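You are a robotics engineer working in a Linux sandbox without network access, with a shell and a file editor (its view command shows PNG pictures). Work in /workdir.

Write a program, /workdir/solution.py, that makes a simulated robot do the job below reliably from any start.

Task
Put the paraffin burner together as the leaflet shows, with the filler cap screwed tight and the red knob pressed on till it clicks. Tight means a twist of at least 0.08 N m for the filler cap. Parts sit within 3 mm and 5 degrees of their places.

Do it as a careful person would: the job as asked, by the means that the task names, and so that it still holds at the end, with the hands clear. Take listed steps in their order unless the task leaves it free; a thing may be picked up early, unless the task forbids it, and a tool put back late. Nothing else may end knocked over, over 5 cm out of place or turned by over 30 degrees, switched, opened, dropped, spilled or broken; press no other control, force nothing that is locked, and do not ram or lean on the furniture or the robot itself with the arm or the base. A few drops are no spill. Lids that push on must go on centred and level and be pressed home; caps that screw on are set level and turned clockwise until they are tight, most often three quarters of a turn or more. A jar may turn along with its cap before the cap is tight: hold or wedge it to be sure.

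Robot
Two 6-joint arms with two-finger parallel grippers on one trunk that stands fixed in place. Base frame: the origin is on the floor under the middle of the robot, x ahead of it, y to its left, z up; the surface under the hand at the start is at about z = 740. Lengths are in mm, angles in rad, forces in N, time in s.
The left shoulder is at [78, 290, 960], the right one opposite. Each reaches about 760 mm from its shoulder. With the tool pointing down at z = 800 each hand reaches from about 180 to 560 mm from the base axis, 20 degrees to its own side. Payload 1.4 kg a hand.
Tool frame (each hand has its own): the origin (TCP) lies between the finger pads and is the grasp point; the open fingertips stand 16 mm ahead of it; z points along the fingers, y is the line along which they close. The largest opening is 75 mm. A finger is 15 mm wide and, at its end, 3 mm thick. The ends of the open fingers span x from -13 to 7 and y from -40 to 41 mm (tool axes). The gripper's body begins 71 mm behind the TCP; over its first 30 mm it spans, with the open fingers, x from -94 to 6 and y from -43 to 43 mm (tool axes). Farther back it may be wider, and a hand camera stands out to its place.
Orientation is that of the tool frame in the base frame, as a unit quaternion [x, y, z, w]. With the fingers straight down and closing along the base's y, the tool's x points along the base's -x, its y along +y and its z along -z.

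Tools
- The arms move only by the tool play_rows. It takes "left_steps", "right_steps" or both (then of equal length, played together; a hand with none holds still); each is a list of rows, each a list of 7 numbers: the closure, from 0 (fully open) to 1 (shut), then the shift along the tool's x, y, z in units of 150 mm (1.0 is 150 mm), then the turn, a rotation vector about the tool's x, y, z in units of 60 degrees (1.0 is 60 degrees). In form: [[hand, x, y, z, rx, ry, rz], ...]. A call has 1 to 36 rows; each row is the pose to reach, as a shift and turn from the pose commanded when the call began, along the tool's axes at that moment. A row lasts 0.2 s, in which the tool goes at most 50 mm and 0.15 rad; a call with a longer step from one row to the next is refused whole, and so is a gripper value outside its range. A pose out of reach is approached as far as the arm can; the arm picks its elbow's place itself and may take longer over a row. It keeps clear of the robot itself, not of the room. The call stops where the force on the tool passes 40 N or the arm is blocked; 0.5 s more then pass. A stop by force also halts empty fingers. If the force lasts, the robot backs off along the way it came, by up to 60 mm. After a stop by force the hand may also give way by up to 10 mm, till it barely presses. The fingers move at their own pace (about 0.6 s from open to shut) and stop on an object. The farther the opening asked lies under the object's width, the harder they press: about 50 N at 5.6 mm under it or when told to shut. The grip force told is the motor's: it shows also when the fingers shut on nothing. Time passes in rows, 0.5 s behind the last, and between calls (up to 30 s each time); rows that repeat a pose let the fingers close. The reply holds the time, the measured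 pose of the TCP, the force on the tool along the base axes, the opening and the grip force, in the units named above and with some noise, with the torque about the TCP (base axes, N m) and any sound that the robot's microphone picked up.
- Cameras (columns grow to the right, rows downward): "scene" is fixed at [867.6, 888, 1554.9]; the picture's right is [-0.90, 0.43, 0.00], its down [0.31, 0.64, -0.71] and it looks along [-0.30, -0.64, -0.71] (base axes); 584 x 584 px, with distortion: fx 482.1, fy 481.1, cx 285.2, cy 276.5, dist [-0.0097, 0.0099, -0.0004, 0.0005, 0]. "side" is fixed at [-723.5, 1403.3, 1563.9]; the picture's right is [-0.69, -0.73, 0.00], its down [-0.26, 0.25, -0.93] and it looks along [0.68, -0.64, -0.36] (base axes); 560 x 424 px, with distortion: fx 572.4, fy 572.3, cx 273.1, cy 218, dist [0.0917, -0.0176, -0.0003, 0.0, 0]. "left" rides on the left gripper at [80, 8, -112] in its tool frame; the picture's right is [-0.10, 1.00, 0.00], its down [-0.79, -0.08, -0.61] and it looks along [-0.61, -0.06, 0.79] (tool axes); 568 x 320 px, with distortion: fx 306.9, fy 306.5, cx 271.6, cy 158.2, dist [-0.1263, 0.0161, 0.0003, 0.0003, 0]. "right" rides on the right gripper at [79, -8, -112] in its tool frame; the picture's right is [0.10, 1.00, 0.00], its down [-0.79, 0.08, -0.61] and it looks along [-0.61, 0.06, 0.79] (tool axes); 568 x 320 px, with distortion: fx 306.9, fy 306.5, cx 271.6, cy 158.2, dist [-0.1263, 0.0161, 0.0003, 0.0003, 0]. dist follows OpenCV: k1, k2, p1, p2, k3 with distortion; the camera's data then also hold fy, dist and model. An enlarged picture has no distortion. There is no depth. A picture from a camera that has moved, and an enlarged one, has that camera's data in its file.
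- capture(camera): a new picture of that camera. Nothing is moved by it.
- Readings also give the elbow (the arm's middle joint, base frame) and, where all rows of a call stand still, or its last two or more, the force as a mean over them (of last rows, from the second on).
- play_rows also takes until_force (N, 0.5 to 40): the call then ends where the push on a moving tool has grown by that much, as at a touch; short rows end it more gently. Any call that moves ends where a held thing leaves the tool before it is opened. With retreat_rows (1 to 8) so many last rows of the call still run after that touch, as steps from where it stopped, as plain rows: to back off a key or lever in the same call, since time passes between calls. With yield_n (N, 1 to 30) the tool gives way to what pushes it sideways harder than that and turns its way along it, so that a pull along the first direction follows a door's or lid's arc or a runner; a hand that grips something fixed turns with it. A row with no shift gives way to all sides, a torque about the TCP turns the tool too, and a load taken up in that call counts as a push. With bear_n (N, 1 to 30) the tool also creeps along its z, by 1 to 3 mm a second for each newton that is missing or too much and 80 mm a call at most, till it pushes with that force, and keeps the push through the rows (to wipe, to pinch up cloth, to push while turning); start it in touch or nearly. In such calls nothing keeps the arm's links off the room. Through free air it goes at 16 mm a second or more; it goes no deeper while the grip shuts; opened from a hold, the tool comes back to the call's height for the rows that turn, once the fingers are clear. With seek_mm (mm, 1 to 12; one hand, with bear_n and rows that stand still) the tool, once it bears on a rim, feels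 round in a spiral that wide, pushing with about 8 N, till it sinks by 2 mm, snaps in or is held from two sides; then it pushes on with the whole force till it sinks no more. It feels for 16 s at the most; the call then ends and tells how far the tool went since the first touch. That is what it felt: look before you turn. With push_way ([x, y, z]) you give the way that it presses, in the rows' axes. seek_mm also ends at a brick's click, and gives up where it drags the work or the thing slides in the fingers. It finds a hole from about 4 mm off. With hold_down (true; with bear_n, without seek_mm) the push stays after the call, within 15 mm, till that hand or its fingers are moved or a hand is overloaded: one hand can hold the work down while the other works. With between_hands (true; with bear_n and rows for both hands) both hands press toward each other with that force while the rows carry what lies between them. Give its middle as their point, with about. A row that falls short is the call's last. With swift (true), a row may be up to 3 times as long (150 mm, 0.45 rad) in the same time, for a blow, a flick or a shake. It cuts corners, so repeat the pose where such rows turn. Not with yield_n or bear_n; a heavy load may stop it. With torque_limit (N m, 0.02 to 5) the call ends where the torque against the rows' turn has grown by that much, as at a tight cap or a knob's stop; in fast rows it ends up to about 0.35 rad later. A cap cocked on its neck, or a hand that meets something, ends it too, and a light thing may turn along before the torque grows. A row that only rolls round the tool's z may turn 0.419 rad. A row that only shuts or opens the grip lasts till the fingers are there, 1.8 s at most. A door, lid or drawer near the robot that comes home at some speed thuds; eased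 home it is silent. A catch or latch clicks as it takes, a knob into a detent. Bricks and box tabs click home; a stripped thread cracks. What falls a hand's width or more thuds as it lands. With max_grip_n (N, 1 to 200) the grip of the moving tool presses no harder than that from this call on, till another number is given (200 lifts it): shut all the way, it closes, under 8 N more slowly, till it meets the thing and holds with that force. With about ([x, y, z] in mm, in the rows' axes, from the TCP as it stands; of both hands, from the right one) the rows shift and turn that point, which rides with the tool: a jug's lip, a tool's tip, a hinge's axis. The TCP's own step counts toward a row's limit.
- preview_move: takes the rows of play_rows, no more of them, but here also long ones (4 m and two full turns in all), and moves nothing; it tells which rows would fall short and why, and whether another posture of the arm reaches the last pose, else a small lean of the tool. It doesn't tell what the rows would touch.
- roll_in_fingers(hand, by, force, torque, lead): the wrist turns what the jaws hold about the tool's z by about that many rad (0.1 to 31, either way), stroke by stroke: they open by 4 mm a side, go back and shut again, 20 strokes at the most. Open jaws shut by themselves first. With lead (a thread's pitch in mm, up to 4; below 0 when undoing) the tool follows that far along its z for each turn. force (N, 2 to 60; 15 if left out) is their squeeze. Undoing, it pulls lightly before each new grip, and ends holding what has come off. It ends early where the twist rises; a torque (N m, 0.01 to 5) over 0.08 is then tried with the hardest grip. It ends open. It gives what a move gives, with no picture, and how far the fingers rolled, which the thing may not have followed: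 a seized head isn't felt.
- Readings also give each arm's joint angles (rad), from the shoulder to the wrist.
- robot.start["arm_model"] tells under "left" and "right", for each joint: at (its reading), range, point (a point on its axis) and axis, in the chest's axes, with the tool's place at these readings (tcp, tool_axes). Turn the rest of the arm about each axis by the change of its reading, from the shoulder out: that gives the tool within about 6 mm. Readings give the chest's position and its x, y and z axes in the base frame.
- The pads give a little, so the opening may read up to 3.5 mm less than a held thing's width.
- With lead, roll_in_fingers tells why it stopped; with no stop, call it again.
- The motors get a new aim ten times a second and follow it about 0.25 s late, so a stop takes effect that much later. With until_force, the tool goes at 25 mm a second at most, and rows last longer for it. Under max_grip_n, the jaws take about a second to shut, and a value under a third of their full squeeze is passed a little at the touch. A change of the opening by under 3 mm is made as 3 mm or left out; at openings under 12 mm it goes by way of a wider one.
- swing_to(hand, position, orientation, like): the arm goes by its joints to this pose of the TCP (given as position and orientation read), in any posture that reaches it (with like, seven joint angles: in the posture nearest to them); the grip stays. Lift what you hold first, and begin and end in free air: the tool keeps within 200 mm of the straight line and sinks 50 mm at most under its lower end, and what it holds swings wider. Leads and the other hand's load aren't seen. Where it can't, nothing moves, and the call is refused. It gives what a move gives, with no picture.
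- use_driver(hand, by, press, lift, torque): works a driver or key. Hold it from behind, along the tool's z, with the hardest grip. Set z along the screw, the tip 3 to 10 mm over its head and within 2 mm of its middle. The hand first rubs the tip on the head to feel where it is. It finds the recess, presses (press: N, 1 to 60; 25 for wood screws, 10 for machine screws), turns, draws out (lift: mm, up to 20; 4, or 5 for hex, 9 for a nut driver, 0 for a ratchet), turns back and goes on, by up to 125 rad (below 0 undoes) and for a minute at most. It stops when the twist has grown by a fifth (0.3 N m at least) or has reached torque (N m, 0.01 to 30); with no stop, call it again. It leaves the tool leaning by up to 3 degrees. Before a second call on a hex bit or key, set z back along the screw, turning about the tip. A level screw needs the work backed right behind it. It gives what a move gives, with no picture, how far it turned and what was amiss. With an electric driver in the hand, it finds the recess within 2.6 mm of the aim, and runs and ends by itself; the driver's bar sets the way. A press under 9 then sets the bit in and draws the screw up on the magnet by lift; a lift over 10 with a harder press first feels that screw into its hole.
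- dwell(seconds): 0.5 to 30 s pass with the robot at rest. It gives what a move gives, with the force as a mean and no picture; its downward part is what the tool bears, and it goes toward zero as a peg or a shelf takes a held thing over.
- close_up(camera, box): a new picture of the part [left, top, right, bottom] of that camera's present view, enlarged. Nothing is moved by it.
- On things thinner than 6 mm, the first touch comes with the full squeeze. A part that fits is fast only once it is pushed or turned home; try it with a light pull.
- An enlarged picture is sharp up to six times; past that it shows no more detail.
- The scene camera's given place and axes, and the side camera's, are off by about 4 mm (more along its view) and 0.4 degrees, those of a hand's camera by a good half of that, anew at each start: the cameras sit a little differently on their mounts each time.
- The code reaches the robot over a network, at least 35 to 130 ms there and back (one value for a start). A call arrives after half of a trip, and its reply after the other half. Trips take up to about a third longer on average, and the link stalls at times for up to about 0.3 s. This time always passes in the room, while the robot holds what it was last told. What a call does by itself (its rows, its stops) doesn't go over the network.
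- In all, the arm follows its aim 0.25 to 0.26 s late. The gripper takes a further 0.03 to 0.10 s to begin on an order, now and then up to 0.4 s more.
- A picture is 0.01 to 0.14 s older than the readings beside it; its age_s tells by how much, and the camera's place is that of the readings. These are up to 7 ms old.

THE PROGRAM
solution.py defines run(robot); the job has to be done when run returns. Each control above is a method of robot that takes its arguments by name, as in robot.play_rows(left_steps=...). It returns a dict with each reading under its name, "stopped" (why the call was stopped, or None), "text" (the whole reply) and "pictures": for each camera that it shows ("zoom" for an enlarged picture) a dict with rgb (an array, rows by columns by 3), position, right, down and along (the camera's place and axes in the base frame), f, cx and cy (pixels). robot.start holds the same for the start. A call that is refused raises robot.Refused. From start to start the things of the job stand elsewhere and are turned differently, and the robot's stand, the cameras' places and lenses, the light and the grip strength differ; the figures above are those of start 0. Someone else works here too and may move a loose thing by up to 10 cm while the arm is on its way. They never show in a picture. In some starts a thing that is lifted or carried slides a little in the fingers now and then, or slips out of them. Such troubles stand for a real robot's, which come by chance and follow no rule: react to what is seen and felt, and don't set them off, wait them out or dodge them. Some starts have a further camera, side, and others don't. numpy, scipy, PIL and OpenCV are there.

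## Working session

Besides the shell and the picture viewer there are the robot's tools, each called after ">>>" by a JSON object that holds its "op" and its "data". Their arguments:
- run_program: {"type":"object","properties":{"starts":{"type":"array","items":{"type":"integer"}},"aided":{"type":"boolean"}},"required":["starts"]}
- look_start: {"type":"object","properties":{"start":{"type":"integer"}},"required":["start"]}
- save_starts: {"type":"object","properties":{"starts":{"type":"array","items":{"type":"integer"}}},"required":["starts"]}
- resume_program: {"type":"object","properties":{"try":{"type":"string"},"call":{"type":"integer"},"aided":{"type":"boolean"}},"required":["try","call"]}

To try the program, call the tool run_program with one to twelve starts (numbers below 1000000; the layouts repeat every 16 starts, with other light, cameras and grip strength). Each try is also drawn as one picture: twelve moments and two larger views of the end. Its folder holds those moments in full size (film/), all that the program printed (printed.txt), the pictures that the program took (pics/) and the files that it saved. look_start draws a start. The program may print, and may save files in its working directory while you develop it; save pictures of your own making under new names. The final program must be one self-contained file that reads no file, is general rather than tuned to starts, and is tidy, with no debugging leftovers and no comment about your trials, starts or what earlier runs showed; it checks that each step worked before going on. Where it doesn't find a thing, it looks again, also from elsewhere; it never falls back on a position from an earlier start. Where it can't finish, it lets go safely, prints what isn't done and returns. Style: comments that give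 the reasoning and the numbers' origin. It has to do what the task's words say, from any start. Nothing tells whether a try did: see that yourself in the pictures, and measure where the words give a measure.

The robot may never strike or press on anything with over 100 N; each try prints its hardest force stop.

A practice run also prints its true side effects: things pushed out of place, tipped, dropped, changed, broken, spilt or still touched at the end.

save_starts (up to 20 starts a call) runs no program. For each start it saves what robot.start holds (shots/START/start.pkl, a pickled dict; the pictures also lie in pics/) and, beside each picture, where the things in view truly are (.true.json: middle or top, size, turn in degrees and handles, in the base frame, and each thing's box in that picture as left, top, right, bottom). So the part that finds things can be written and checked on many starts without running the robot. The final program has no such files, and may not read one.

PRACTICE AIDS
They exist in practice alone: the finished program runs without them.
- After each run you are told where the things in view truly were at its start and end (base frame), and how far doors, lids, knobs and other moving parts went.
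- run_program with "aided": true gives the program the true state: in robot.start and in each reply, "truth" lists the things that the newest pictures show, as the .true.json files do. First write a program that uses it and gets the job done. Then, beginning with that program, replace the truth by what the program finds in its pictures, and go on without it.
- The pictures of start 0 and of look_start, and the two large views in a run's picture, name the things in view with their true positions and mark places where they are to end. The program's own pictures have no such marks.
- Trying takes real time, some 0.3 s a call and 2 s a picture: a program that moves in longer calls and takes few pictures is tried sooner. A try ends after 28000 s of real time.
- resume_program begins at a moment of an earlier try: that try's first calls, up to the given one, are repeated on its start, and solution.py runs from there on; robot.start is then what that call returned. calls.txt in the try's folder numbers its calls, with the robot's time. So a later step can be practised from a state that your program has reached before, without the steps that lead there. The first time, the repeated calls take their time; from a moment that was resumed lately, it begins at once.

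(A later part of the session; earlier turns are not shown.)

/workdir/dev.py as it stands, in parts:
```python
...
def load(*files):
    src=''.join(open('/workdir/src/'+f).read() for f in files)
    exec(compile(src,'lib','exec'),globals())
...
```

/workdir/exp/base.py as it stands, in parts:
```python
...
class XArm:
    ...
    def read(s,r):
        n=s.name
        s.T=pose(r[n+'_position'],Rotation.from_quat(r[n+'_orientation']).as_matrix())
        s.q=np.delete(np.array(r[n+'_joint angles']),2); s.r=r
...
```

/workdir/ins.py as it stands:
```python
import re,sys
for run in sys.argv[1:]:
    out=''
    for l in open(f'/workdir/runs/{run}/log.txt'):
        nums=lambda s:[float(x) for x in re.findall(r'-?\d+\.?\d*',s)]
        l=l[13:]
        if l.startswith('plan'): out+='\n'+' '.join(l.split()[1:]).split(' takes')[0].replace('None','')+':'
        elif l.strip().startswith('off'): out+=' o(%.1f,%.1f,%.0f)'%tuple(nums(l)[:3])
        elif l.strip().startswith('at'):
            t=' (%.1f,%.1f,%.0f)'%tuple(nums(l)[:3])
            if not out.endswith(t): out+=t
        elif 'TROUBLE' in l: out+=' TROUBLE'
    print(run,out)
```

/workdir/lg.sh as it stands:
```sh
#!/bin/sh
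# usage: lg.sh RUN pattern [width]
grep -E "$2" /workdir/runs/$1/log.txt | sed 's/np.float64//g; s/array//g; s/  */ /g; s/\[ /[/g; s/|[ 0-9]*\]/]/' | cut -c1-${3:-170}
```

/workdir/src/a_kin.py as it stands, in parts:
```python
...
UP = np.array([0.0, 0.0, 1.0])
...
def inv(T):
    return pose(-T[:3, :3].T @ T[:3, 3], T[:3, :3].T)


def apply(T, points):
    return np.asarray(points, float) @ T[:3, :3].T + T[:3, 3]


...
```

```bash
cd /workdir && cat > /tmp/a.py <<'E'
exec(open('/workdir/dev.py').read())
np.set_printoptions(precision=1,suppress=True,linewidth=200,formatter={'float':lambda x:'%5.2f'%x})
O={}
for run in sys.argv[1:]:
    D={}
    for tag,T,G in pickle.load(open(f'runs/{run}/rec.pkl','rb')):
        f=apply(inv(G),G[:3,3]-50*UP); D.setdefault(tag,[]).append(apply(T,f)-apply(G,f))
    for k,v in D.items(): O.setdefault(k,[]).extend([np.mean(v,0),'sd',np.std(v,0),'|'])
for k,v in O.items(): print('%-14s'%k,*v)
E
python3 /tmp/a.py 018_start57 018_start48
```

```text
far wob24      [ 0.15  0.44 -0.73] sd [ 0.33  0.33  1.52] | [-0.11  0.30 -0.05] sd [ 0.34  0.40  0.79] |
far wob24 end  [-0.44  0.31 -0.68] sd [ 0.73  0.56  2.22] | [-0.41  0.32 -0.64] sd [ 0.45  0.34  1.19] |
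far wob12      [ 0.27  0.22 -1.31] sd [ 0.43  0.48  1.11] | [-0.16  0.40 -0.84] sd [ 0.27  0.41  1.28] |
far wob12 end  [-0.25 -0.08 -1.56] sd [ 0.76  0.76  2.15] | [-0.01 -0.04 -0.61] sd [ 0.55  0.58  1.60] |
far joint      [ 0.29  0.27 -1.01] sd [ 0.60  0.52  0.97] | [-0.17  0.32 -0.21] sd [ 0.42  0.37  1.06] |
far joint end  [-0.79  0.29 -2.00] sd [ 0.48  0.63  1.32] | [-0.32  0.23 -0.83] sd [ 0.32  0.59  1.50] |
far same       [-0.77  0.74 -2.93] sd [ 0.69  0.47  0.98] | [-0.46  0.85 -3.01] sd [ 0.42  0.44  1.05] |
far same end   [-0.69  0.17 -3.05] sd [ 0.54  0.55  1.29] | [-0.55  0.70 -2.80] sd [ 0.52  0.39  0.76] |
far big        [ 0.44  0.34 -0.88] sd [ 0.38  0.60  1.25] | [-0.28  0.23 -0.70] sd [ 0.36  0.24  1.15] |
far big end    [-0.71  0.49 -1.94] sd [ 0.57  0.45  1.24] | [-0.56  0.16 -0.97] sd [ 0.54  0.28  1.57] |
far along end  [-0.17 -0.02 -1.12] sd [ 0.82  0.45  0.85] | [-0.45  0.56 -0.76] sd [ 0.42  0.30  1.46] |
mid wob24      [ 0.18  0.29 -1.37] sd [ 0.36  0.28  0.58] | [-0.32  0.16 -0.94] sd [ 0.57  0.42  0.77] |
mid wob24 end  [-0.70  0.22 -0.17] sd [ 0.72  0.22  1.01] | [-0.18  0.12  0.69] sd [ 0.27  0.33  0.63] |
mid wob12      [ 0.33  0.48 -1.86] sd [ 0.42  0.52  0.61] | [-0.35  0.11 -1.02] sd [ 0.37  0.37  0.51] |
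mid wob12 end  [-0.42  0.19 -1.06] sd [ 0.43  0.58  0.78] | [ 0.03  0.42  0.43] sd [ 0.70  0.49  1.04] |
mid joint      [ 0.08  0.22 -2.01] sd [ 0.44  0.41  0.71] | [-0.28  0.37 -1.03] sd [ 0.39  0.38  0.58] |
mid joint end  [-0.54  0.16 -0.60] sd [ 0.42  0.48  1.06] | [ 0.10  0.17  0.91] sd [ 0.31  0.61  0.64] |
mid same       [-0.66  0.10 -1.37] sd [ 0.29  0.52  0.46] | [-0.25  0.08 -0.23] sd [ 0.47  0.65  0.75] |
mid same end   [-0.79 -0.19 -1.69] sd [ 0.47  0.59  1.10] | [-0.43  0.15 -0.74] sd [ 0.37  0.70  0.49] |
mid big        [ 0.30  0.17 -1.08] sd [ 0.47  0.47  0.53] | [-0.31  0.26 -0.50] sd [ 0.33  0.45  0.64] |
mid big end    [-0.34  0.13 -0.32] sd [ 0.39  0.27  0.57] | [-0.20  0.09  0.89] sd [ 0.44  0.49  0.87] |
mid along end  [-0.09  0.18 -1.13] sd [ 0.37  0.78  0.68] | [-0.18  0.24  0.07] sd [ 0.33  0.49  0.82] |
```

```bash
cd /workdir && for r in 016_start48 016_start57; do ./lg.sh $r "TRUTH|after " 110 | paste - - | cut -c7-150; done; python3 ins.py 016_start48 | cut -c1-330; python3 -c "
import json;print(json.load(open('shots/0/pics/000_scene.true.json')))" | cut -c1-600
```

```text
#33 after knob 0.62 217 [-0.23 -0.28 -0.1 ] [0.32 0.22]	[417] TRUTH ((([0.43, 0.24, 0. ]), 0), 'tank', ([503., 240.]), -145)
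#51 after filler cap 0.6 123 [0.24 0.06 0.15] [0.48 0.2 ]	[802] TRUTH ((([-0.59, 0.01, 0. ]), 0), 'tank', ([502., 240.]), -144)
#60 after wick 0.54 319 [-0.15 0.59 0.1 ] [0.28 -0.19]	[900] TRUTH ((([0., 0., 0.]), 0), 'tank', ([502., 240.]), -144)
 #70 after collar 0.54 569 [0.12 1.44 -0.21] [-0.01 0.11]	[1038] TRUTH ((([-0.22, 1.4 , 0. ]), 0), 'tank', ([502., 240.]), -144)
 #82 after narrow tube 0.6 286 [0.54 0.15 0.1 ] [0.39 -0.27]	[1176] TRUTH ((([-0.81, 0.59, 0. ]), 0), 'tank', ([502., 240.]), -144)
 #93 after wide tube 0.73 240 [0.78 0.95 0.27] [0.09 -0.23]	[1315] TRUTH ((([0.37, 2.21, 0. ]), 0), 'tank', ([502., 240.]), -144)
 #106 after jacket 0.43 299 [2.27 0.77 -0.62] [-0.17 -0.09]	[1474] TRUTH ((([2.79, 0.44, 0. ]), 0), 'tank', ([502., 240.]), -144)
 #117 after spreader 0.7 205 [-2.44 0.28 -0.01] [0.03 -0.01]	[1604] TRUTH ((([-0.81, 0.59, 0. ]), 0), 'tank', ([502., 240.]), -144)
 #126 after leg 0.55 260 [-1.5 0.21 -0.06] [-0.14 0.04]	[1768] TRUTH ((([0.18, 0.48, 0. ]), 0), 'tank', ([502., 240.]), -144)
 #136 after leg 0.48 256 [-0.26 0.77 1.2 ] [-0.22 -0.14]	[1924] TRUTH ((([0.02, 0.48, 0. ]), 0), 'tank', ([502., 240.]), -144)
 #148 after leg 0.58 244 [-0.27 0.07 -0.73] [-0.01 -0.05]	[2080] TRUTH ((([-0.43, 0.43, 0. ]), 0), 'tank', ([502., 240.]), -144)
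 #159 after pot stand 0.5 848 [-0.43 -0.2 -0.54] [0.3 -0.33]	[2248] TRUTH ((([0., 0., 0.]), 0), 'tank', ([502., 240.]), -144)
#36 after knob 0.65 210 [-0.04 0.08 0.05] [0.02 -0.4 ]	[480] TRUTH ((([0.16, 0.8 , -0. ]), 0), 'tank', ([568., 282.]), -65)
#52 after filler cap 0.53 258 [-0.06 0.01 0.03] [0.51 -0.6 ]	[902] TRUTH ((([-0.67, 0.16, 0. ]), 0), 'tank', ([567., 281.]), -64)
 #63 after wick 0.54 325 [0.58 -0.14 0.01] [-0.03 0.09]	[1045] TRUTH ((([-0., 0., 0.]), 0), 'tank', ([567., 281.]), -64)
 #77 after collar 0.55 583 [1.3 -0.99 -0.16] [-0.11 -0.17]	[1261] TRUTH ((([0.46, -1.34, 0. ]), 0), 'tank', ([567., 281.]), -64)
 #130 after narrow tube 0.54 276 [-0.26 -0.06 0.38] [-0.34 0.03]	[1922] TRUTH ((([-0., 0., 0.]), 0), 'tank', ([567., 281.]), -64)
 #146 after wide tube 0.58 243 [1.88 -0.58 0.03] [-0.06 0.05]	[2072] TRUTH ((([2.24, 0.02, 0. ]), 0), 'tank', ([567., 281.]), -64)
 #163 after jacket 0.52 364 [1.89 -1.36 -0.54] [-0.1 0.38]	[2341] TRUTH ((([1.36, -1.78, 0. ]), 0), 'tank', ([567., 281.]), -64)
 #174 after spreader 0.42 218 [0. 1.16 0.56] [0.32 -0.45]	[2486] TRUTH ((([1.34, 0.46, 0. ]), 0), 'tank', ([567., 281.]), -64)
 #298 after leg 0.59 200 [0.04 0.75 0.41] [-0.21 0.46]	[4738] TRUTH ((([-0.07, 0.23, 0. ]), 0), 'tank', ([567., 281.]), -64)
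016_start48 
knob 3.57 left 0.0 direct: o(1.3,1.0,20) o(-0.7,-0.7,5) o(0.9,-0.2,7) o(0.1,0.1,8) (0.1,-0.1,19) (0.6,0.1,17) (-1.1,1.3,11) (-0.1,0.2,7) (0.1,0.8,4) (0.2,-0.1,1) (0.3,-0.2,1) (0.3,0.2,1) (0.2,0.3,1)
filler cap 5.31 left 10.0 direct: o(-0.9,0.7,22) o(-2.7,-1.4,8) o(1.7,0.1,5) o(-0.7,-0.5,6) (0.2,0.8,13) (-1.6,-0.0,8) (-1.0,-0.1,5) (-1.0,-0.2,3) (-0.7,-0.1,1) (-0.6,0.2,1) (-0.6,-0.1,1) (-0.8,0.5,1) (-0.7,0.8,1) (-0.9,0.7,-0) o(-0.2,-0.1,-6)
wick 2.31 left 20.0 direct: o(1.0,1.1,25) o(-1.6,-1.7,6) o(0.4,0.2,5) (-0.1,-0.4,44) (0.1,0.3,42) (-0.8,0.1,38) (-0.5,0.2,35) (-0.4,0.7,33) (-0.4,0.3,27) (-0.1,0.3,19) (0.1,0.5,12) (-0.1,0.4,5) (-0.2,0.2,0) o(0.1,0.3,-39)
collar 5.69 left 20.0 direct: o(1.9,-1.8,25) o(-1.1,-0.9,7) o(0.4,-0.7,4) (-0.8,0.2,48) (-0.7,-0.6,46) (-0.5,-0.2,44) (-0.2,0.0,43) (-0.2,0.2,38) (0.0,-0.3,29) (0.5,-0.2,23) (0.0,-0.3,17) (0.7,-0.4,11) (0.7,-0.7,5) (0.7,-1.0,-0) o(0.3,1.3,-44)
narrow tube 5.34 left 52.0 direct: o(1.9,-1.7,16) o(-2.3,-1.9,5) o(1.7,-0.4,7) o(-0.0,-0.3,6) (-0.2,0.2,14) (-0.2,0.8,10) (0.7,0.2,7) (0.1,0.7,5) (0.5,0.8,5) (1.1,0.6,5) (-0.4,0.9,-0) o(0.9,-0.1,-8)
wide tube 1.39 left 20.0 direct: o(2.9,-1.1,89) o(-1.0,-2.8,7) o(0.7,1.3,5) o(-0.1,-1.3,6) o(-0.3,1.9,5) (1.5,-1.2,13) (-1.0,0.1,8) (0.6,-0.1,5) (0.5,0.0,3) (0.0,1.1,-0) o(0.8,0.8,-8)
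jacket 11.4 right 68.0 direct: o(1.2,3.5,5) o(-0.8,1.0,3) o(-0.2,-0.7,5) (0.4,0.6,91) (0.6,1.2,91) (1.0,0.7,88) (2.1,0.5,87) (-7.5,1.8,74) (-0.5,0.6,62) (0.6,0.8,59) (0.1,0.8,56) (-0.1,0.6,53) (-0.2,1.2,52) (0.4,1.0,52) (0.5,0.5,50) (1.2,0.7,51) (-4.0,1.2,36) (0.9,0.7,35) (-3.0,1.2,22) (0.7,1.4,22) (-3.3,1.6,7) (2.5,-0.1,10) (-1
spreader 8.94 left 28.0 direct: o(-3.5,-1.2,25) o(-0.3,1.4,7) o(0.2,0.3,7) (0.1,-0.4,17) (-0.2,-0.1,14) (-0.1,-0.2,11) (0.1,0.2,8) (0.2,-0.1,5) (1.1,-0.1,1) (2.1,1.1,1) (1.5,0.3,0) o(-0.8,0.5,-10)
leg 2.51 left 36.0 direct: o(-0.5,-0.7,15) o(-0.8,-0.2,7) (0.7,0.5,31) (-0.1,0.0,28) (0.1,0.2,24) (0.9,-0.1,21) (0.7,-0.3,19) (0.9,-0.5,13) (0.5,-0.1,7) (1.0,0.1,2) (1.2,-0.2,2) (1.5,-0.4,1) (1.9,1.6,2) (1.5,0.8,1) (1.0,2.6,0) o(-1.9,0.3,-22)
leg 4.44 left 52.0 direct: o(-2.7,1.0,17) o(-2.2,-1.9,3) o(-0.3,1.9,6) o(0.5,0.6,5) (-0.0,-0.7,29) (-0.8,0.5,25) (-0.5,-0.1,22) (-0.7,0.3,20) (-0.4,0.4,18) (-0.6,0.3,11) (-0.8,-0.0,3) (0.6,0.1,1) (0.6,0.2,1) (0.5,-1.1,0) o(-0.3,1.1,-24)
leg 5.78 left 60.0 direct: o(-0.7,0.5,17) o(-1.3,-0.5,7) o(1.2,-0.1,6) o(-0.9,0.3,6) o(0.4,-0.5,5) (-0.6,0.1,29) (-0.7,1.1,24) (1.2,0.1,22) (1.4,0.3,22) (2.5,0.4,22) (-2.0,1.8,12) (-0.6,0.6,1) (-0.1,1.1,0) o(-0.2,0.4,-24)
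pot stand 7.34 left 20.0 direct: o(3.9,-5.8,8) o(0.2,-1.0,5) o(-0.1,0.8,8) (-0.1,0.8,21) (-0.3,-1.5,14) (0.9,-0.5,7) (-0.4,-0.6,1) (-0.3,-0.6,1) (-0.7,0.2,1) (-0.9,0.1,0) (-0.8,-0.3,-0) o(-0.1,1.4,-11)
{'time_s': 0.0, 'things': [{'name': 'paraffin burner tank', 'centre': [503.0, 240.0, 791.0], 'size': [180.0, 180.0, 103.0], 'yaw': -175.0, 'tilt': 0, 'foot_top_z': [740.0, 843.0], 'box': [266, 250, 347, 326]}, {'name': 'burner wick', 'centre': [573.0, 100.0, 762.0], 'size': [38.0, 38.0, 44.0], 'yaw': 11.0, 'tilt': 0, 'foot_top_z': [740.0, 784.0], 'box': [245, 250, 261, 274]}, {'name': 'burner collar', 'centre': [400.0, -119.0, 758.0], 'size': [60.0, 60.0, 36.0], 'yaw': 132.0, 'tilt': 0, 'foot_top_z': [740.0, 776.0], 'box': [268, 186, 289, 208]}, {'name': 'narrow flame tube', 'centre': [581.0, 
```

```bash
cd /workdir && wc -l src/*.py && cat src/a_kin.py src/b_vis.py
```

```text
   128 src/a_kin.py
   362 src/b_vis.py
    64 src/c_parts.py
    83 src/d_cal.py
   230 src/e_arm.py
   226 src/f_room.py
   255 src/g_eyes.py
   256 src/h_hands.py
   264 src/i_job.py
  1868 total
import copy

import cv2
import numpy as np
from scipy.sparse.csgraph import dijkstra
from scipy.spatial import ConvexHull
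from scipy.spatial.distance import cdist
from scipy.spatial.transform import Rotation

TABLE = 740.0
UP = np.array([0.0, 0.0, 1.0])


class Trouble(Exception):
    """A step didn't work out; the text says why."""


# ---------------------------------------------------------------- geometry

def unit(v):
    v = np.asarray(v, float)
    return v / np.linalg.norm(v, axis=-1, keepdims=True)


def rot(v):
    return cv2.Rodrigues(np.asarray(v, float).reshape(3, 1))[0]


def rotvec(R):
    return Rotation.from_matrix(R).as_rotvec()


def pose(p=(0, 0, 0), R=None):
    T = np.eye(4)
    T[:3, 3] = p
    if R is not None:
        T[:3, :3] = R
    return T


def inv(T):
    return pose(-T[:3, :3].T @ T[:3, 3], T[:3, :3].T)


def apply(T, points):
    return np.asarray(points, float) @ T[:3, :3].T + T[:3, 3]


def yawed(angle):
    return rot([0, 0, angle])


def heading_of(v):
    return np.arctan2(v[1], v[0])


def wrap(angle, period=2 * np.pi):
    return (angle + period / 2) % period - period / 2


def tool_axes(heading, pitch):
    """Fingers closing level, leaning out by pitch toward heading; the camera is on the near side."""
    return yawed(heading) @ rot([0, np.pi - pitch, 0])


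def pitch_of(T):
    return np.arctan2(-T[2, 0], -T[2, 2])


def facing(T):
    """The heading that a tool leans toward."""
    return heading_of(T[:, 1]) - np.pi / 2


def raised(T, height):
    return pose(UP * height) @ T


# Link lengths, from robot.start["arm_model"] turned back to zero readings.
SHOULDER_Z, SHOULDER_OUT = 960.0, 20.0
UPPER_ARM, FOREARM, FOREARM_BEND = 264.0, np.hypot(245.0, 60.0), np.arctan2(60.0, 245.0)
WRIST_LINK, HAND_LENGTH, HAND_OFFSET = 74.0, 166.3, 44.0
LIMITS = np.array([[-2.583, 3.019], [-1.536, 2.059], [0.035, 3.054], [-1.536, 1.536], [0.035, 3.107], [-2.059, 2.059]])


class Chain:
    """Kinematics of one arm; side is +1 for the left and -1 for the right."""

    def __init__(self, side):
        self.side = side
        self.base = np.array([60.0, 300.0 * side, SHOULDER_Z])
        self.flange = np.array([[1.0, 0, 0], [0, 0, -side], [0, side, 0]])

    def frames(self, q):
        """Tool pose, and a point and the axis of each joint."""
        s = self.side
        steps = [((0, 0, 0), (0, 0, -s)), ((SHOULDER_OUT, 0, 0), (0, 1, 0)), ((0, 0, UPPER_ARM), (0, 1, 0)),
                 ((-60.0, 0, 245.0), (0, 1, 0)), ((0, 0, WRIST_LINK), (-s, 0, 0)), ((0, 0, 0), (0, 1, 0))]
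        p, R, points, axes = self.base, np.eye(3), [], []
        for (offset, axis), angle in zip(steps, q):
            p = p + R @ offset
            points.append(p)
            axes.append(R @ axis)
            R = R @ rot(np.multiply(axis, angle))
        R = R @ self.flange
        return pose(p + R @ [HAND_OFFSET, 0, HAND_LENGTH], R), np.array(points), np.array(axes)

    def tool(self, q):
        return self.frames(q)[0]

    def joints(self, T):
        """Elbow-up joint angles for a tool pose, or None when the arm is too short."""
        s, R = self.side, T[:3, :3]
        w = T[:3, 3] - R @ [HAND_OFFSET, 0, HAND_LENGTH] - self.base
        heading = heading_of(w)
        R = yawed(-heading) @ R
        q5 = np.arccos(np.clip(-s * R[1, 2], -1, 1))
        lean = np.arctan2(R[0, 2], R[2, 2]) % (2 * np.pi)
        rest = rot([s * q5, 0, 0]) @ rot([0, -lean, 0]) @ R @ self.flange.T
        out = np.hypot(w[0], w[1]) - SHOULDER_OUT - WRIST_LINK * np.sin(lean)
        up = w[2] - WRIST_LINK * np.cos(lean)
        c = (out ** 2 + up ** 2 - UPPER_ARM ** 2 - FOREARM ** 2) / (2 * UPPER_ARM * FOREARM)
        if abs(c) > 1:
            return None
        bend = np.arccos(c)
        q2 = np.arctan2(out, up) - np.arctan2(FOREARM * np.sin(bend), UPPER_ARM + FOREARM * c)
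        q3 = bend + FOREARM_BEND
        return np.array([-s * heading, q2, q3, wrap(lean - q2 - q3), q5, np.arctan2(rest[0, 2], rest[0, 0])])


# ---------------------------------------------------------------- shapes

class Shape:
    """A rigid set of turned bodies and blocks, with just enough to predict its edges and to keep clear of it."""

    def __init__(self, rings=(), circles=(), walls=(), lines=(), solids=()):
        self.rings = np.reshape(rings, (-1, 6))       # x, y, inner r, outer r, z0, z1: what hides things
        self.circles = np.reshape(circles, (-1, 4))   # x, y, z, r: creases that show as edges
        self.walls = np.reshape(walls, (-1, 5))       # x, y, r, z0, z1: cylinders that show an outline
        self.lines = np.reshape(lines, (-1, 6))       # both ends of a straight crease
        self.solids = np.reshape(solids, (-1, 7))     # middle, half sides and rounding of upright boxes

    def __add__(self, other):
        return Shape(*(np.vstack(pair) for pair in zip(vars(self).values(), vars(other).values())))

    def at(self, x=0.0, y=0.0, z=0.0):
        return Shape(self.rings + [x, y, 0, 0, z, z], self.circles + [x, y, z, 0],
                     self.walls + [x, y, 0, z, z], self.lines + [x, y, z, x, y, z], self.solids + [x, y, z, 0, 0, 0, 0])

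    def boxes(self):
        """The corners of a box round each solid."""
        signs = np.array([(x, y, z) for x in (-1, 1) for y in (-1, 1) for z in (-1, 1)])
        return self.solids[:, None, :3] + signs * (self.solids[:, 3:6] + self.solids[:, 6:] * [1, 1, 0])[:, None]

    def distance(self, points):
        """From each point to the nearest solid; negative inside."""
        d = np.abs(points[:, None] - self.solids[:, :3]) - self.solids[:, 3:6]
        out = np.hypot(np.maximum(d[..., 0], 0), np.maximum(d[..., 1], 0)) - self.solids[:, 6]
        inside = np.minimum(np.maximum(out, d[..., 2]), 0)
        return (np.hypot(np.maximum(out, 0), np.maximum(d[..., 2], 0)) + inside).min(1)

    def hides(self, points, eye, shrink=0.25):
        """Which points lie behind one of the rings, seen from eye."""
        if not len(self.rings):
            return np.zeros(len(points), bool)
        x, y, inner, outer, z0, z1 = self.rings.T[:, :, None]
        d = eye - points
        dz = np.where(np.abs(d[:, 2]) < 1e-6, 1e-6, d[:, 2])
        ta, tb = (z0 + shrink - points[:, 2]) / dz, (z1 - shrink - points[:, 2]) / dz
        t0, t1 = np.maximum(np.minimum(ta, tb), 0), np.minimum(np.maximum(ta, tb), 1)
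        px, py = points[:, 0] - x, points[:, 1] - y

        def radius(t):
            return np.hypot(px + t * d[:, 0], py + t * d[:, 1])
        nearest = np.clip(-(px * d[:, 0] + py * d[:, 1]) / (d[:, 0] ** 2 + d[:, 1] ** 2 + 1e-9), t0, t1)
        farthest = np.maximum(radius(t0), radius(t1))
        return ((t1 > t0) & (radius(nearest) < outer - shrink) & (farthest > inner + shrink)).any(0)

    def samples(self, eye, spacing):
        """Points along all edges, as seen from eye, and their tangents."""
        out = []
        for x, y, z, r in self.circles:
            n = int(np.clip(6.3 * r / spacing, 12, 120))
            a = (np.arange(n) + 0.5) * 2 * np.pi / n
            c, s = np.cos(a), np.sin(a)
            out.append((np.c_[x + r * c, y + r * s, np.full(n, z)], np.c_[-s, c, 0 * a]))
        straight = list(self.lines)
        for x, y, r, z0, z1 in self.walls:
            toward, half = np.arctan2(eye[1] - y, eye[0] - x), np.arccos(min(r / np.hypot(eye[0] - x, eye[1] - y), 1))
            for a in (toward - half, toward + half):
                straight.append([x + r * np.cos(a), y + r * np.sin(a), z0, x + r * np.cos(a), y + r * np.sin(a), z1])
        for line in np.reshape(straight, (-1, 2, 3)):
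            n = int(np.linalg.norm(line[1] - line[0]) / spacing) + 1
            t = (np.arange(n)[:, None] + 0.5) / n
            out.append((line[0] + t * (line[1] - line[0]), np.tile(unit(line[1] - line[0]), (n, 1))))
        return np.vstack([p for p, _ in out]), np.vstack([t for _, t in out])


def turned(levels, creases):
    """A turned body from its levels (z, bore radius, outer radius), foot first, and its creases (z, r)."""
    rings, walls, solids = [], [], []
    for (z0, in0, out0), (z1, in1, out1) in zip(levels, levels[1:]):
        if z1 > z0:
            n = 1 if (in0, out0) == (in1, out1) else int(np.ceil((z1 - z0) / 2))
            for k in range(n):
                t = np.array([k, k + 1]) / n
                bore = max(in0 + t * (in1 - in0))
                rings.append([0, 0, bore or -1, min(out0 + t * (out1 - out0)), *(z0 + t * (z1 - z0))])
            if out0 == out1 and z1 - z0 > 3:
                walls.append([0, 0, out0, z0 + 0.5, z1 - 0.5])
            solids.append([0, 0, (z0 + z1) / 2, 0, 0, (z1 - z0) / 2, max(out0, out1)])
    return Shape(rings, [(0, 0, z, r) for z, r in creases], walls, solids=solids)


def block(low, high):
    return Shape(solids=np.r_[np.add(low, high) / 2, np.subtract(high, low) / 2, 0])


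# ---------------------------------------------------------------- pictures

class View:
    """One picture with its camera; T is the camera's pose in the frame that things are sought in."""

    def __init__(self, picture, frame=np.eye(4)):
        axes = np.c_[picture["right"], picture["down"], picture["along"]]
        self.T = inv(frame) @ pose(picture["position"], Rotation.from_matrix(axes).as_matrix())
        self.f = np.array([picture["f"], picture.get("fy", picture["f"])])
        self.c = np.array([picture["cx"], picture["cy"]])
        self.rgb = np.ascontiguousarray(picture["rgb"])
        if "dist" in picture:
            K = np.array([[self.f[0], 0, self.c[0]], [0, self.f[1], self.c[1]], [0, 0, 1]])
            self.rgb = cv2.undistort(self.rgb, K, np.asarray(picture["dist"], float))
        self.size = np.array(self.rgb.shape[1::-1])
        self.free = np.ones(self.rgb.shape[:2], np.uint8)
        self.hiders = {}
        self.cache = {}

    def project(self, points):
        """Pixels and depths of points given in the frame."""
        p = (np.asarray(points, float) - self.T[:3, 3]) @ self.T[:3, :3]
        return p[..., :2] / np.maximum(p[..., 2:], 1.0) * self.f + self.c, p[..., 2]

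    def ray(self, uv):
        xy = (np.asarray(uv, float) - self.c) / self.f
        return unit(np.concatenate([xy, np.ones_like(xy[..., :1])], -1)) @ self.T[:3, :3].T

    def at_height(self, uv, z):
        d = self.ray(uv)
        return self.T[:3, 3] + d * ((z - self.T[2, 3]) / d[..., 2:])

    def sees(self, uv, border=2):
        ok = ((uv >= border) & (uv <= self.size - 1 - border)).all(-1)
        ij = np.clip(np.round(uv).astype(int), 0, self.size - 1)
        return ok & (self.free[ij[..., 1], ij[..., 0]] > 0)

    def shows(self, point, beyond=0.0):
        """Whether a point is in the picture, or less than so many mm beyond its sides."""
        uv, depth = self.project(point)
        return depth > 60 and (np.abs(uv - self.size / 2) < self.size / 2 + beyond * self.f / depth).all()

    def unhidden(self, points):
        """Which points no known thing stands in front of."""
        keep = np.ones(len(points), bool)
        for thing, P in self.hiders.items():
            keep[keep] = ~thing.shape.hides(apply(inv(P), points[keep]), apply(inv(P), self.T[:3, 3]), -1.0)
        return keep

    def colours(self, points):
        """Logarithms of the colours at those points that show."""
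        uv, depth = self.project(points)
        keep = self.sees(uv) & (depth > 20)
        if keep.any():
            keep[keep] = self.unhidden(points[keep])
        return np.log(self.rgb[tuple(uv[keep].round().astype(int).T[::-1])] + 10.0)

    def mask(self, corners, grow=0.0):
        """Leave out the part of the picture that a convex body covers, and grow mm more."""
        ahead = self.project(corners)[1] - 25
        cuts = [a + (b - a) * s / (s - t) for a, s in zip(corners, ahead) for b, t in zip(corners, ahead) if s > 0 > t]
        if ahead.max() > 0:
            uv, depth = self.project(np.vstack([corners[ahead > 0]] + cuts))
            hull = cv2.convexHull(uv.astype(np.int32))
            cv2.fillConvexPoly(self.free, hull, 0)
            cv2.polylines(self.free, [hull], True, 0, int(np.clip(2 * grow * self.f[0] / depth.mean(), 1, 200)))

    def green(self):
        """The same view with only what is green in it: green is about 1.6 times red on the tank, 0.9 on the table."""
        view, image = copy.copy(self), np.log(cv2.GaussianBlur(self.rgb, (0, 0), 1.0) + 10.0)
        view.rgb, view.cache = 200 * np.clip((image[..., 1] - image[..., 0] - 0.1) / 0.15, 0, 1)[..., None] * np.ones(3), {}
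        return view

    def slopes(self, shrink, blur):
        """Colour gradients at a reduced size, in units of the faintest step that stands out from the grain.

        They are taken of the logarithm, so that dim and bright light give the same contrast.
        """
        if (shrink, blur) not in self.cache:
            w, h = self.size // shrink
            image = np.log(self.rgb[:h * shrink, :w * shrink].astype(np.float32) + 30)
            image = cv2.GaussianBlur(cv2.resize(image, (w, h), interpolation=cv2.INTER_AREA), (0, 0), blur)
            gx, gy = (cv2.Sobel(image, cv2.CV_32F, *d, scale=max(blur, 0.8) * 2.5 / 8) for d in ((1, 0), (0, 1)))
            faint = float(np.clip(3.5 * np.percentile(np.linalg.norm(gx, axis=2), 30), 0.025, 0.06))
            self.cache[shrink, blur] = gx / faint, gy / faint
        return self.cache[shrink, blur]

    def edge_maps(self, shrink):
        """Edge strength in eight directions, less what clutter gives in any direction; ninth, where the view is free."""
        if shrink not in self.cache:
            gx, gy = self.slopes(shrink, 0.4)
            free = cv2.resize(self.free, gx.shape[1::-1], interpolation=cv2.INTER_NEAREST)
            slope = [np.linalg.norm(gx * np.cos(a) + gy * np.sin(a), axis=2) for a in np.arange(8) * np.pi / 8]
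            maps = [cv2.GaussianBlur(clarity(slope[k] / 1.5, slope[k - 4] / 1.5), (0, 0), 0.6) for k in range(8)]
            clutter = cv2.GaussianBlur(np.mean(maps, 0), (0, 0), 2.5)
            self.cache[shrink] = np.pad(np.array([(m - clutter) * free for m in maps] + [free]), ((0, 0), (1, 1), (1, 1)))
        return self.cache[shrink]

    def edges(self, shape, T, spacing, beyond=False):
        """A shape's edge points that show (or lie beyond the picture): in its frame, in pixels, and their normals."""
        eye = apply(inv(T), self.T[:3, 3])
        points, tangents = shape.samples(eye, spacing)
        uv, depth = self.project(apply(T, points))
        keep = (self.sees(uv) | beyond) & (depth > 20)
        keep[keep] = ~shape.hides(points[keep], eye)
        keep[keep] = self.unhidden(apply(T, points[keep]))
        points, uv = points[keep], uv[keep]
        along = self.project(apply(T, points + 0.1 * tangents[keep]))[0] - uv
        return points, uv, unit(along[:, ::-1] * [1, -1] + 1e-12)


def clarity(across, along):
    """0 to 1: how clearly there is an edge in the expected direction, from the slopes across and along it."""
    step = np.maximum(across - 1.5 * along, 0)
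    return step ** 2 / (step ** 2 + 1)


def find_edges(view, uv, normal, reach):
    """Offset of the nearest clear edge along each normal, within reach pixels, and its weight."""
    blur = 1.0 if reach < 5 else 1.5 if reach < 12 else 2.5
    step = blur / 2
    offsets = np.arange(-int(reach / step) - 1, int(reach / step) + 2) * step
    grid = uv[:, None] + offsets[None, :, None] * normal[:, None]
    # The mean of three places along the edge has less grain.
    beside = 2 * blur * normal[:, None, ::-1] * [1, -1]
    gx, gy = (np.mean([cv2.remap(g, (grid + k * beside).astype(np.float32), None, cv2.INTER_CUBIC) for k in (-1, 0, 1)], 0)
              for g in view.slopes(1, blur))
    nx, ny = normal.T[:, :, None, None]
    across, along = np.linalg.norm(gx * nx + gy * ny, axis=2) * view.sees(grid, 1), np.linalg.norm(gx * ny - gy * nx, axis=2)
    left, mid, right = across[:, :-2], across[:, 1:-1], across[:, 2:]
    weight = clarity(mid, along[:, 1:-1]) * ((mid >= left) & (mid > right) & (left * right > 0))
    best = np.argmax(weight * np.exp(-2 * (offsets[1:-1] / reach) ** 2), 1)
    left, mid, right, weight = (a[np.arange(len(uv)), best] for a in (left, mid, right, weight))
    peak = np.clip(0.5 * (left - right) / np.minimum(left - 2 * mid + right, -1e-9), -1, 1)
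    return offsets[1:-1][best] + step * peak, weight


def moved(T, twist):
    """T after a shift and a turn, both along its own axes."""
    return T @ pose(twist[:3], rot(twist[3:]))


def twist_between(A, B):
    D = inv(A) @ B
    return np.r_[D[:3, 3], rotvec(D[:3, :3])]


def spread(shift, tilt, spin, pivot=(0, 0, 0)):
    """Covariance of a pose from its doubts: in mm at the pivot, in degrees about level axes and about its own z."""
    lever = np.eye(6)
    lever[:3, 3:] = np.cross(np.eye(3), pivot)
    doubts = np.r_[np.broadcast_to(shift, 3), np.radians(np.r_[np.broadcast_to(tilt, 2), spin])]
    return (lever * doubts ** 2) @ lever.T


class Fit:
    def __init__(self, T, support=0.0, count=0, cov=None):
        self.T, self.support, self.count, self.cov = T, support, count, cov


def refine(views, shape, T, expected, cov, reaches=(1.5, 1.0, 0.6, 0.6), spacing=2.0):
    """Pull the shape's edges onto the picture's, within a shrinking reach (mm); expected and cov are the prior."""
    prior = np.linalg.inv(cov)
    for reach in reaches:
        found = []
        for view in views:
            points, uv, normal = view.edges(shape, T, spacing)
            if len(points):
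                depth = view.project(apply(T, points))[1]
                pixels = max(reach * view.f[0] / np.median(depth), 2.0)
                offset, weight = find_edges(view, uv, normal, pixels)
                found.append((view, points, uv + offset[:, None] * normal, normal, weight, pixels))
        if not found:
            return Fit(T)
        for _ in range(3):
            H, g, hits = prior.copy(), prior @ twist_between(T, expected), []
            for view, points, target, normal, weight, pixels in found:
                uv, depth = view.project(apply(T, points))
                miss = ((target - uv) * normal).sum(1)
                n = normal * view.f / depth[:, None]
                pull = np.c_[n, -(n * (uv - view.c) / view.f).sum(1)] @ view.T[:3, :3].T @ T[:3, :3]
                J = np.c_[pull, np.cross(points, pull)]
                hits.append(weight / (1 + (miss / (0.4 * pixels)) ** 2) ** 2)
                w = hits[-1] / pixels ** 2
                H += J.T @ (J * w[:, None])
                g += J.T @ (w * miss)
            T = moved(T, np.linalg.solve(H, g))
    hits = np.concatenate(hits)
    return Fit(T, float(hits.mean()), len(hits), np.linalg.inv(H))


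def scan(views, shape, T, shifts, grain):
    """For each shift of T, how well the shape's edges lie on those of the pictures, to within about grain mm."""
    total, seen, count = np.zeros(len(shifts)), np.zeros(len(shifts)), 1
    for view in views:
        points, _, normal = view.edges(shape, T, 3 * grain, beyond=True)
        if len(points):
            keep = np.linspace(0, len(points) - 1, min(len(points), 300)).astype(int)
            p = apply(inv(view.T) @ T, points[keep]).astype(np.float32)
            shrink = max(1, int(round(grain * view.f[0] / np.median(p[:, 2]))))
            maps = view.edge_maps(shrink)
            x, y, z = p.T[:, None] + (shifts @ view.T[:3, :3]).astype(np.float32).T[:, :, None]
            u, v = (np.clip((a / np.maximum(z, 1) * float(f) + float(c + 0.5)) / shrink + 1, 0, n - 1).astype(np.int32)
                    for a, f, c, n in zip((x, y), view.f, view.c, maps.shape[:0:-1]))
            direction = np.round(heading_of(normal[keep].T) * 8 / np.pi).astype(int) % 8
            total += maps[direction, v, u].sum(1)
            seen += maps[8, v, u].sum(1)
            count = max(count, len(keep))
    return total / (seen + count)      # as if one more view had shown nothing: that tells against what is barely seen


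def lattice(reach, grain):
    """Points grain apart in an ellipsoid with these half axes."""
    reach = np.broadcast_to(reach, 3)
    axes = [np.arange(-int(r / grain), int(r / grain) + 1) * grain for r in reach]
    points = np.stack(np.meshgrid(*axes), -1).reshape(-1, 3)
    return points[np.linalg.norm(points / np.maximum(reach, 1e-6), axis=1) < 1.15]


def peaks(scores, points, apart, count):
    """Indices of the best scores whose points are apart from each other."""
    found, scores = [], scores.copy()
    while len(found) < count and scores.max() > 0:
        found.append(np.argmax(scores))
        scores[np.linalg.norm(points - points[found[-1]], axis=1) < apart] = 0
    return found


def locate(views, shape, T, reach, cov, variants=(np.eye(4),), grain=0.8, tries=3):
    """The best fit of a shape within reach mm (along its axes) of T, or of one of these variants of T."""
    shifts, found = lattice(reach, grain) @ T[:3, :3].T, []
    for V in variants:
        scores = scan(views, shape, T @ V, shifts, grain)
        found += [(scores[k], pose(shifts[k]) @ T @ V) for k in peaks(scores, shifts, 3 * grain, tries)]
    found.sort(key=lambda guess: -guess[0])
    reaches = [r for r in (6.0, 4.0, 2.5) if r <= 2 * grain] + [1.5, 1.0, 0.6, 0.6]
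    fits = [refine(views, shape, G, T, cov, reaches) for _, G in found[:tries]]
    return max(fits, key=lambda fit: fit.support, default=Fit(T))


def tint(views, shape, T, floor):
    """A shape's colour against that of the table round it, as logarithms: brightness, red and blue less green."""
    circle = np.c_[np.cos(np.arange(16) * np.pi / 8), np.sin(np.arange(16) * np.pi / 8), np.zeros(16)]
    core = apply(T, np.vstack([[x, y, z] + circle * (max(inner, 0) + outer) / 2 for x, y, inner, outer, z0, z1 in shape.rings
                               for z in np.linspace(z0, z1, int((z1 - z0) * outer / 150) + 3)[1:-1]]))
    middle = core.mean(0)
    table = [*middle[:2], floor] + circle * (1.5 * np.linalg.norm(core - middle, axis=1).max() + 15)
    pairs = [(view.colours(core), view.colours(table)) for view in views if view.shows(middle, 60)]
    colours = [np.median(own, 0) - np.median(ground, 0) for own, ground in pairs if len(own) > len(core) / 3 and len(ground) > 3]
    red, green, blue = np.median(colours, 0) if colours else np.full(3, np.nan)
    return np.array([(red + green + blue) / 3, red - green, blue - green])


def sweep(views, shape, centre, reach, grain, variants=(np.eye(4),)):
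    """Poses that suit a shape on the level of centre and within reach mm of it, each after its score.

    A shape looks much the same anywhere in a tile of 30 grains, so its edges are worked out once for each tile.
    """
    shifts = np.stack(np.meshgrid(*[np.arange(-15, 16) * grain] * 2, [0]), -1).reshape(-1, 3)
    found = []
    for tile in centre + lattice([reach + 10, reach + 10, 0], 30 * grain):
        near = [view for view in views if view.shows(tile + 20 * UP, 23 * grain)]
        for V in variants if near else ():
            scores = scan(near, shape, pose(tile) @ V, shifts, grain)
            found += [(scores[k], pose(tile + shifts[k]) @ V) for k in peaks(scores, shifts, 7 * grain, 2)]
    return found


def best_apart(found, apart, count):
    """The best of some scored poses that are apart from each other."""
    scores, places = np.array([0.0] + [s for s, _ in found]), np.array([np.zeros(3)] + [T[:3, 3] for _, T in found])
    return [found[k - 1] for k in peaks(scores, places, apart, count)]
```

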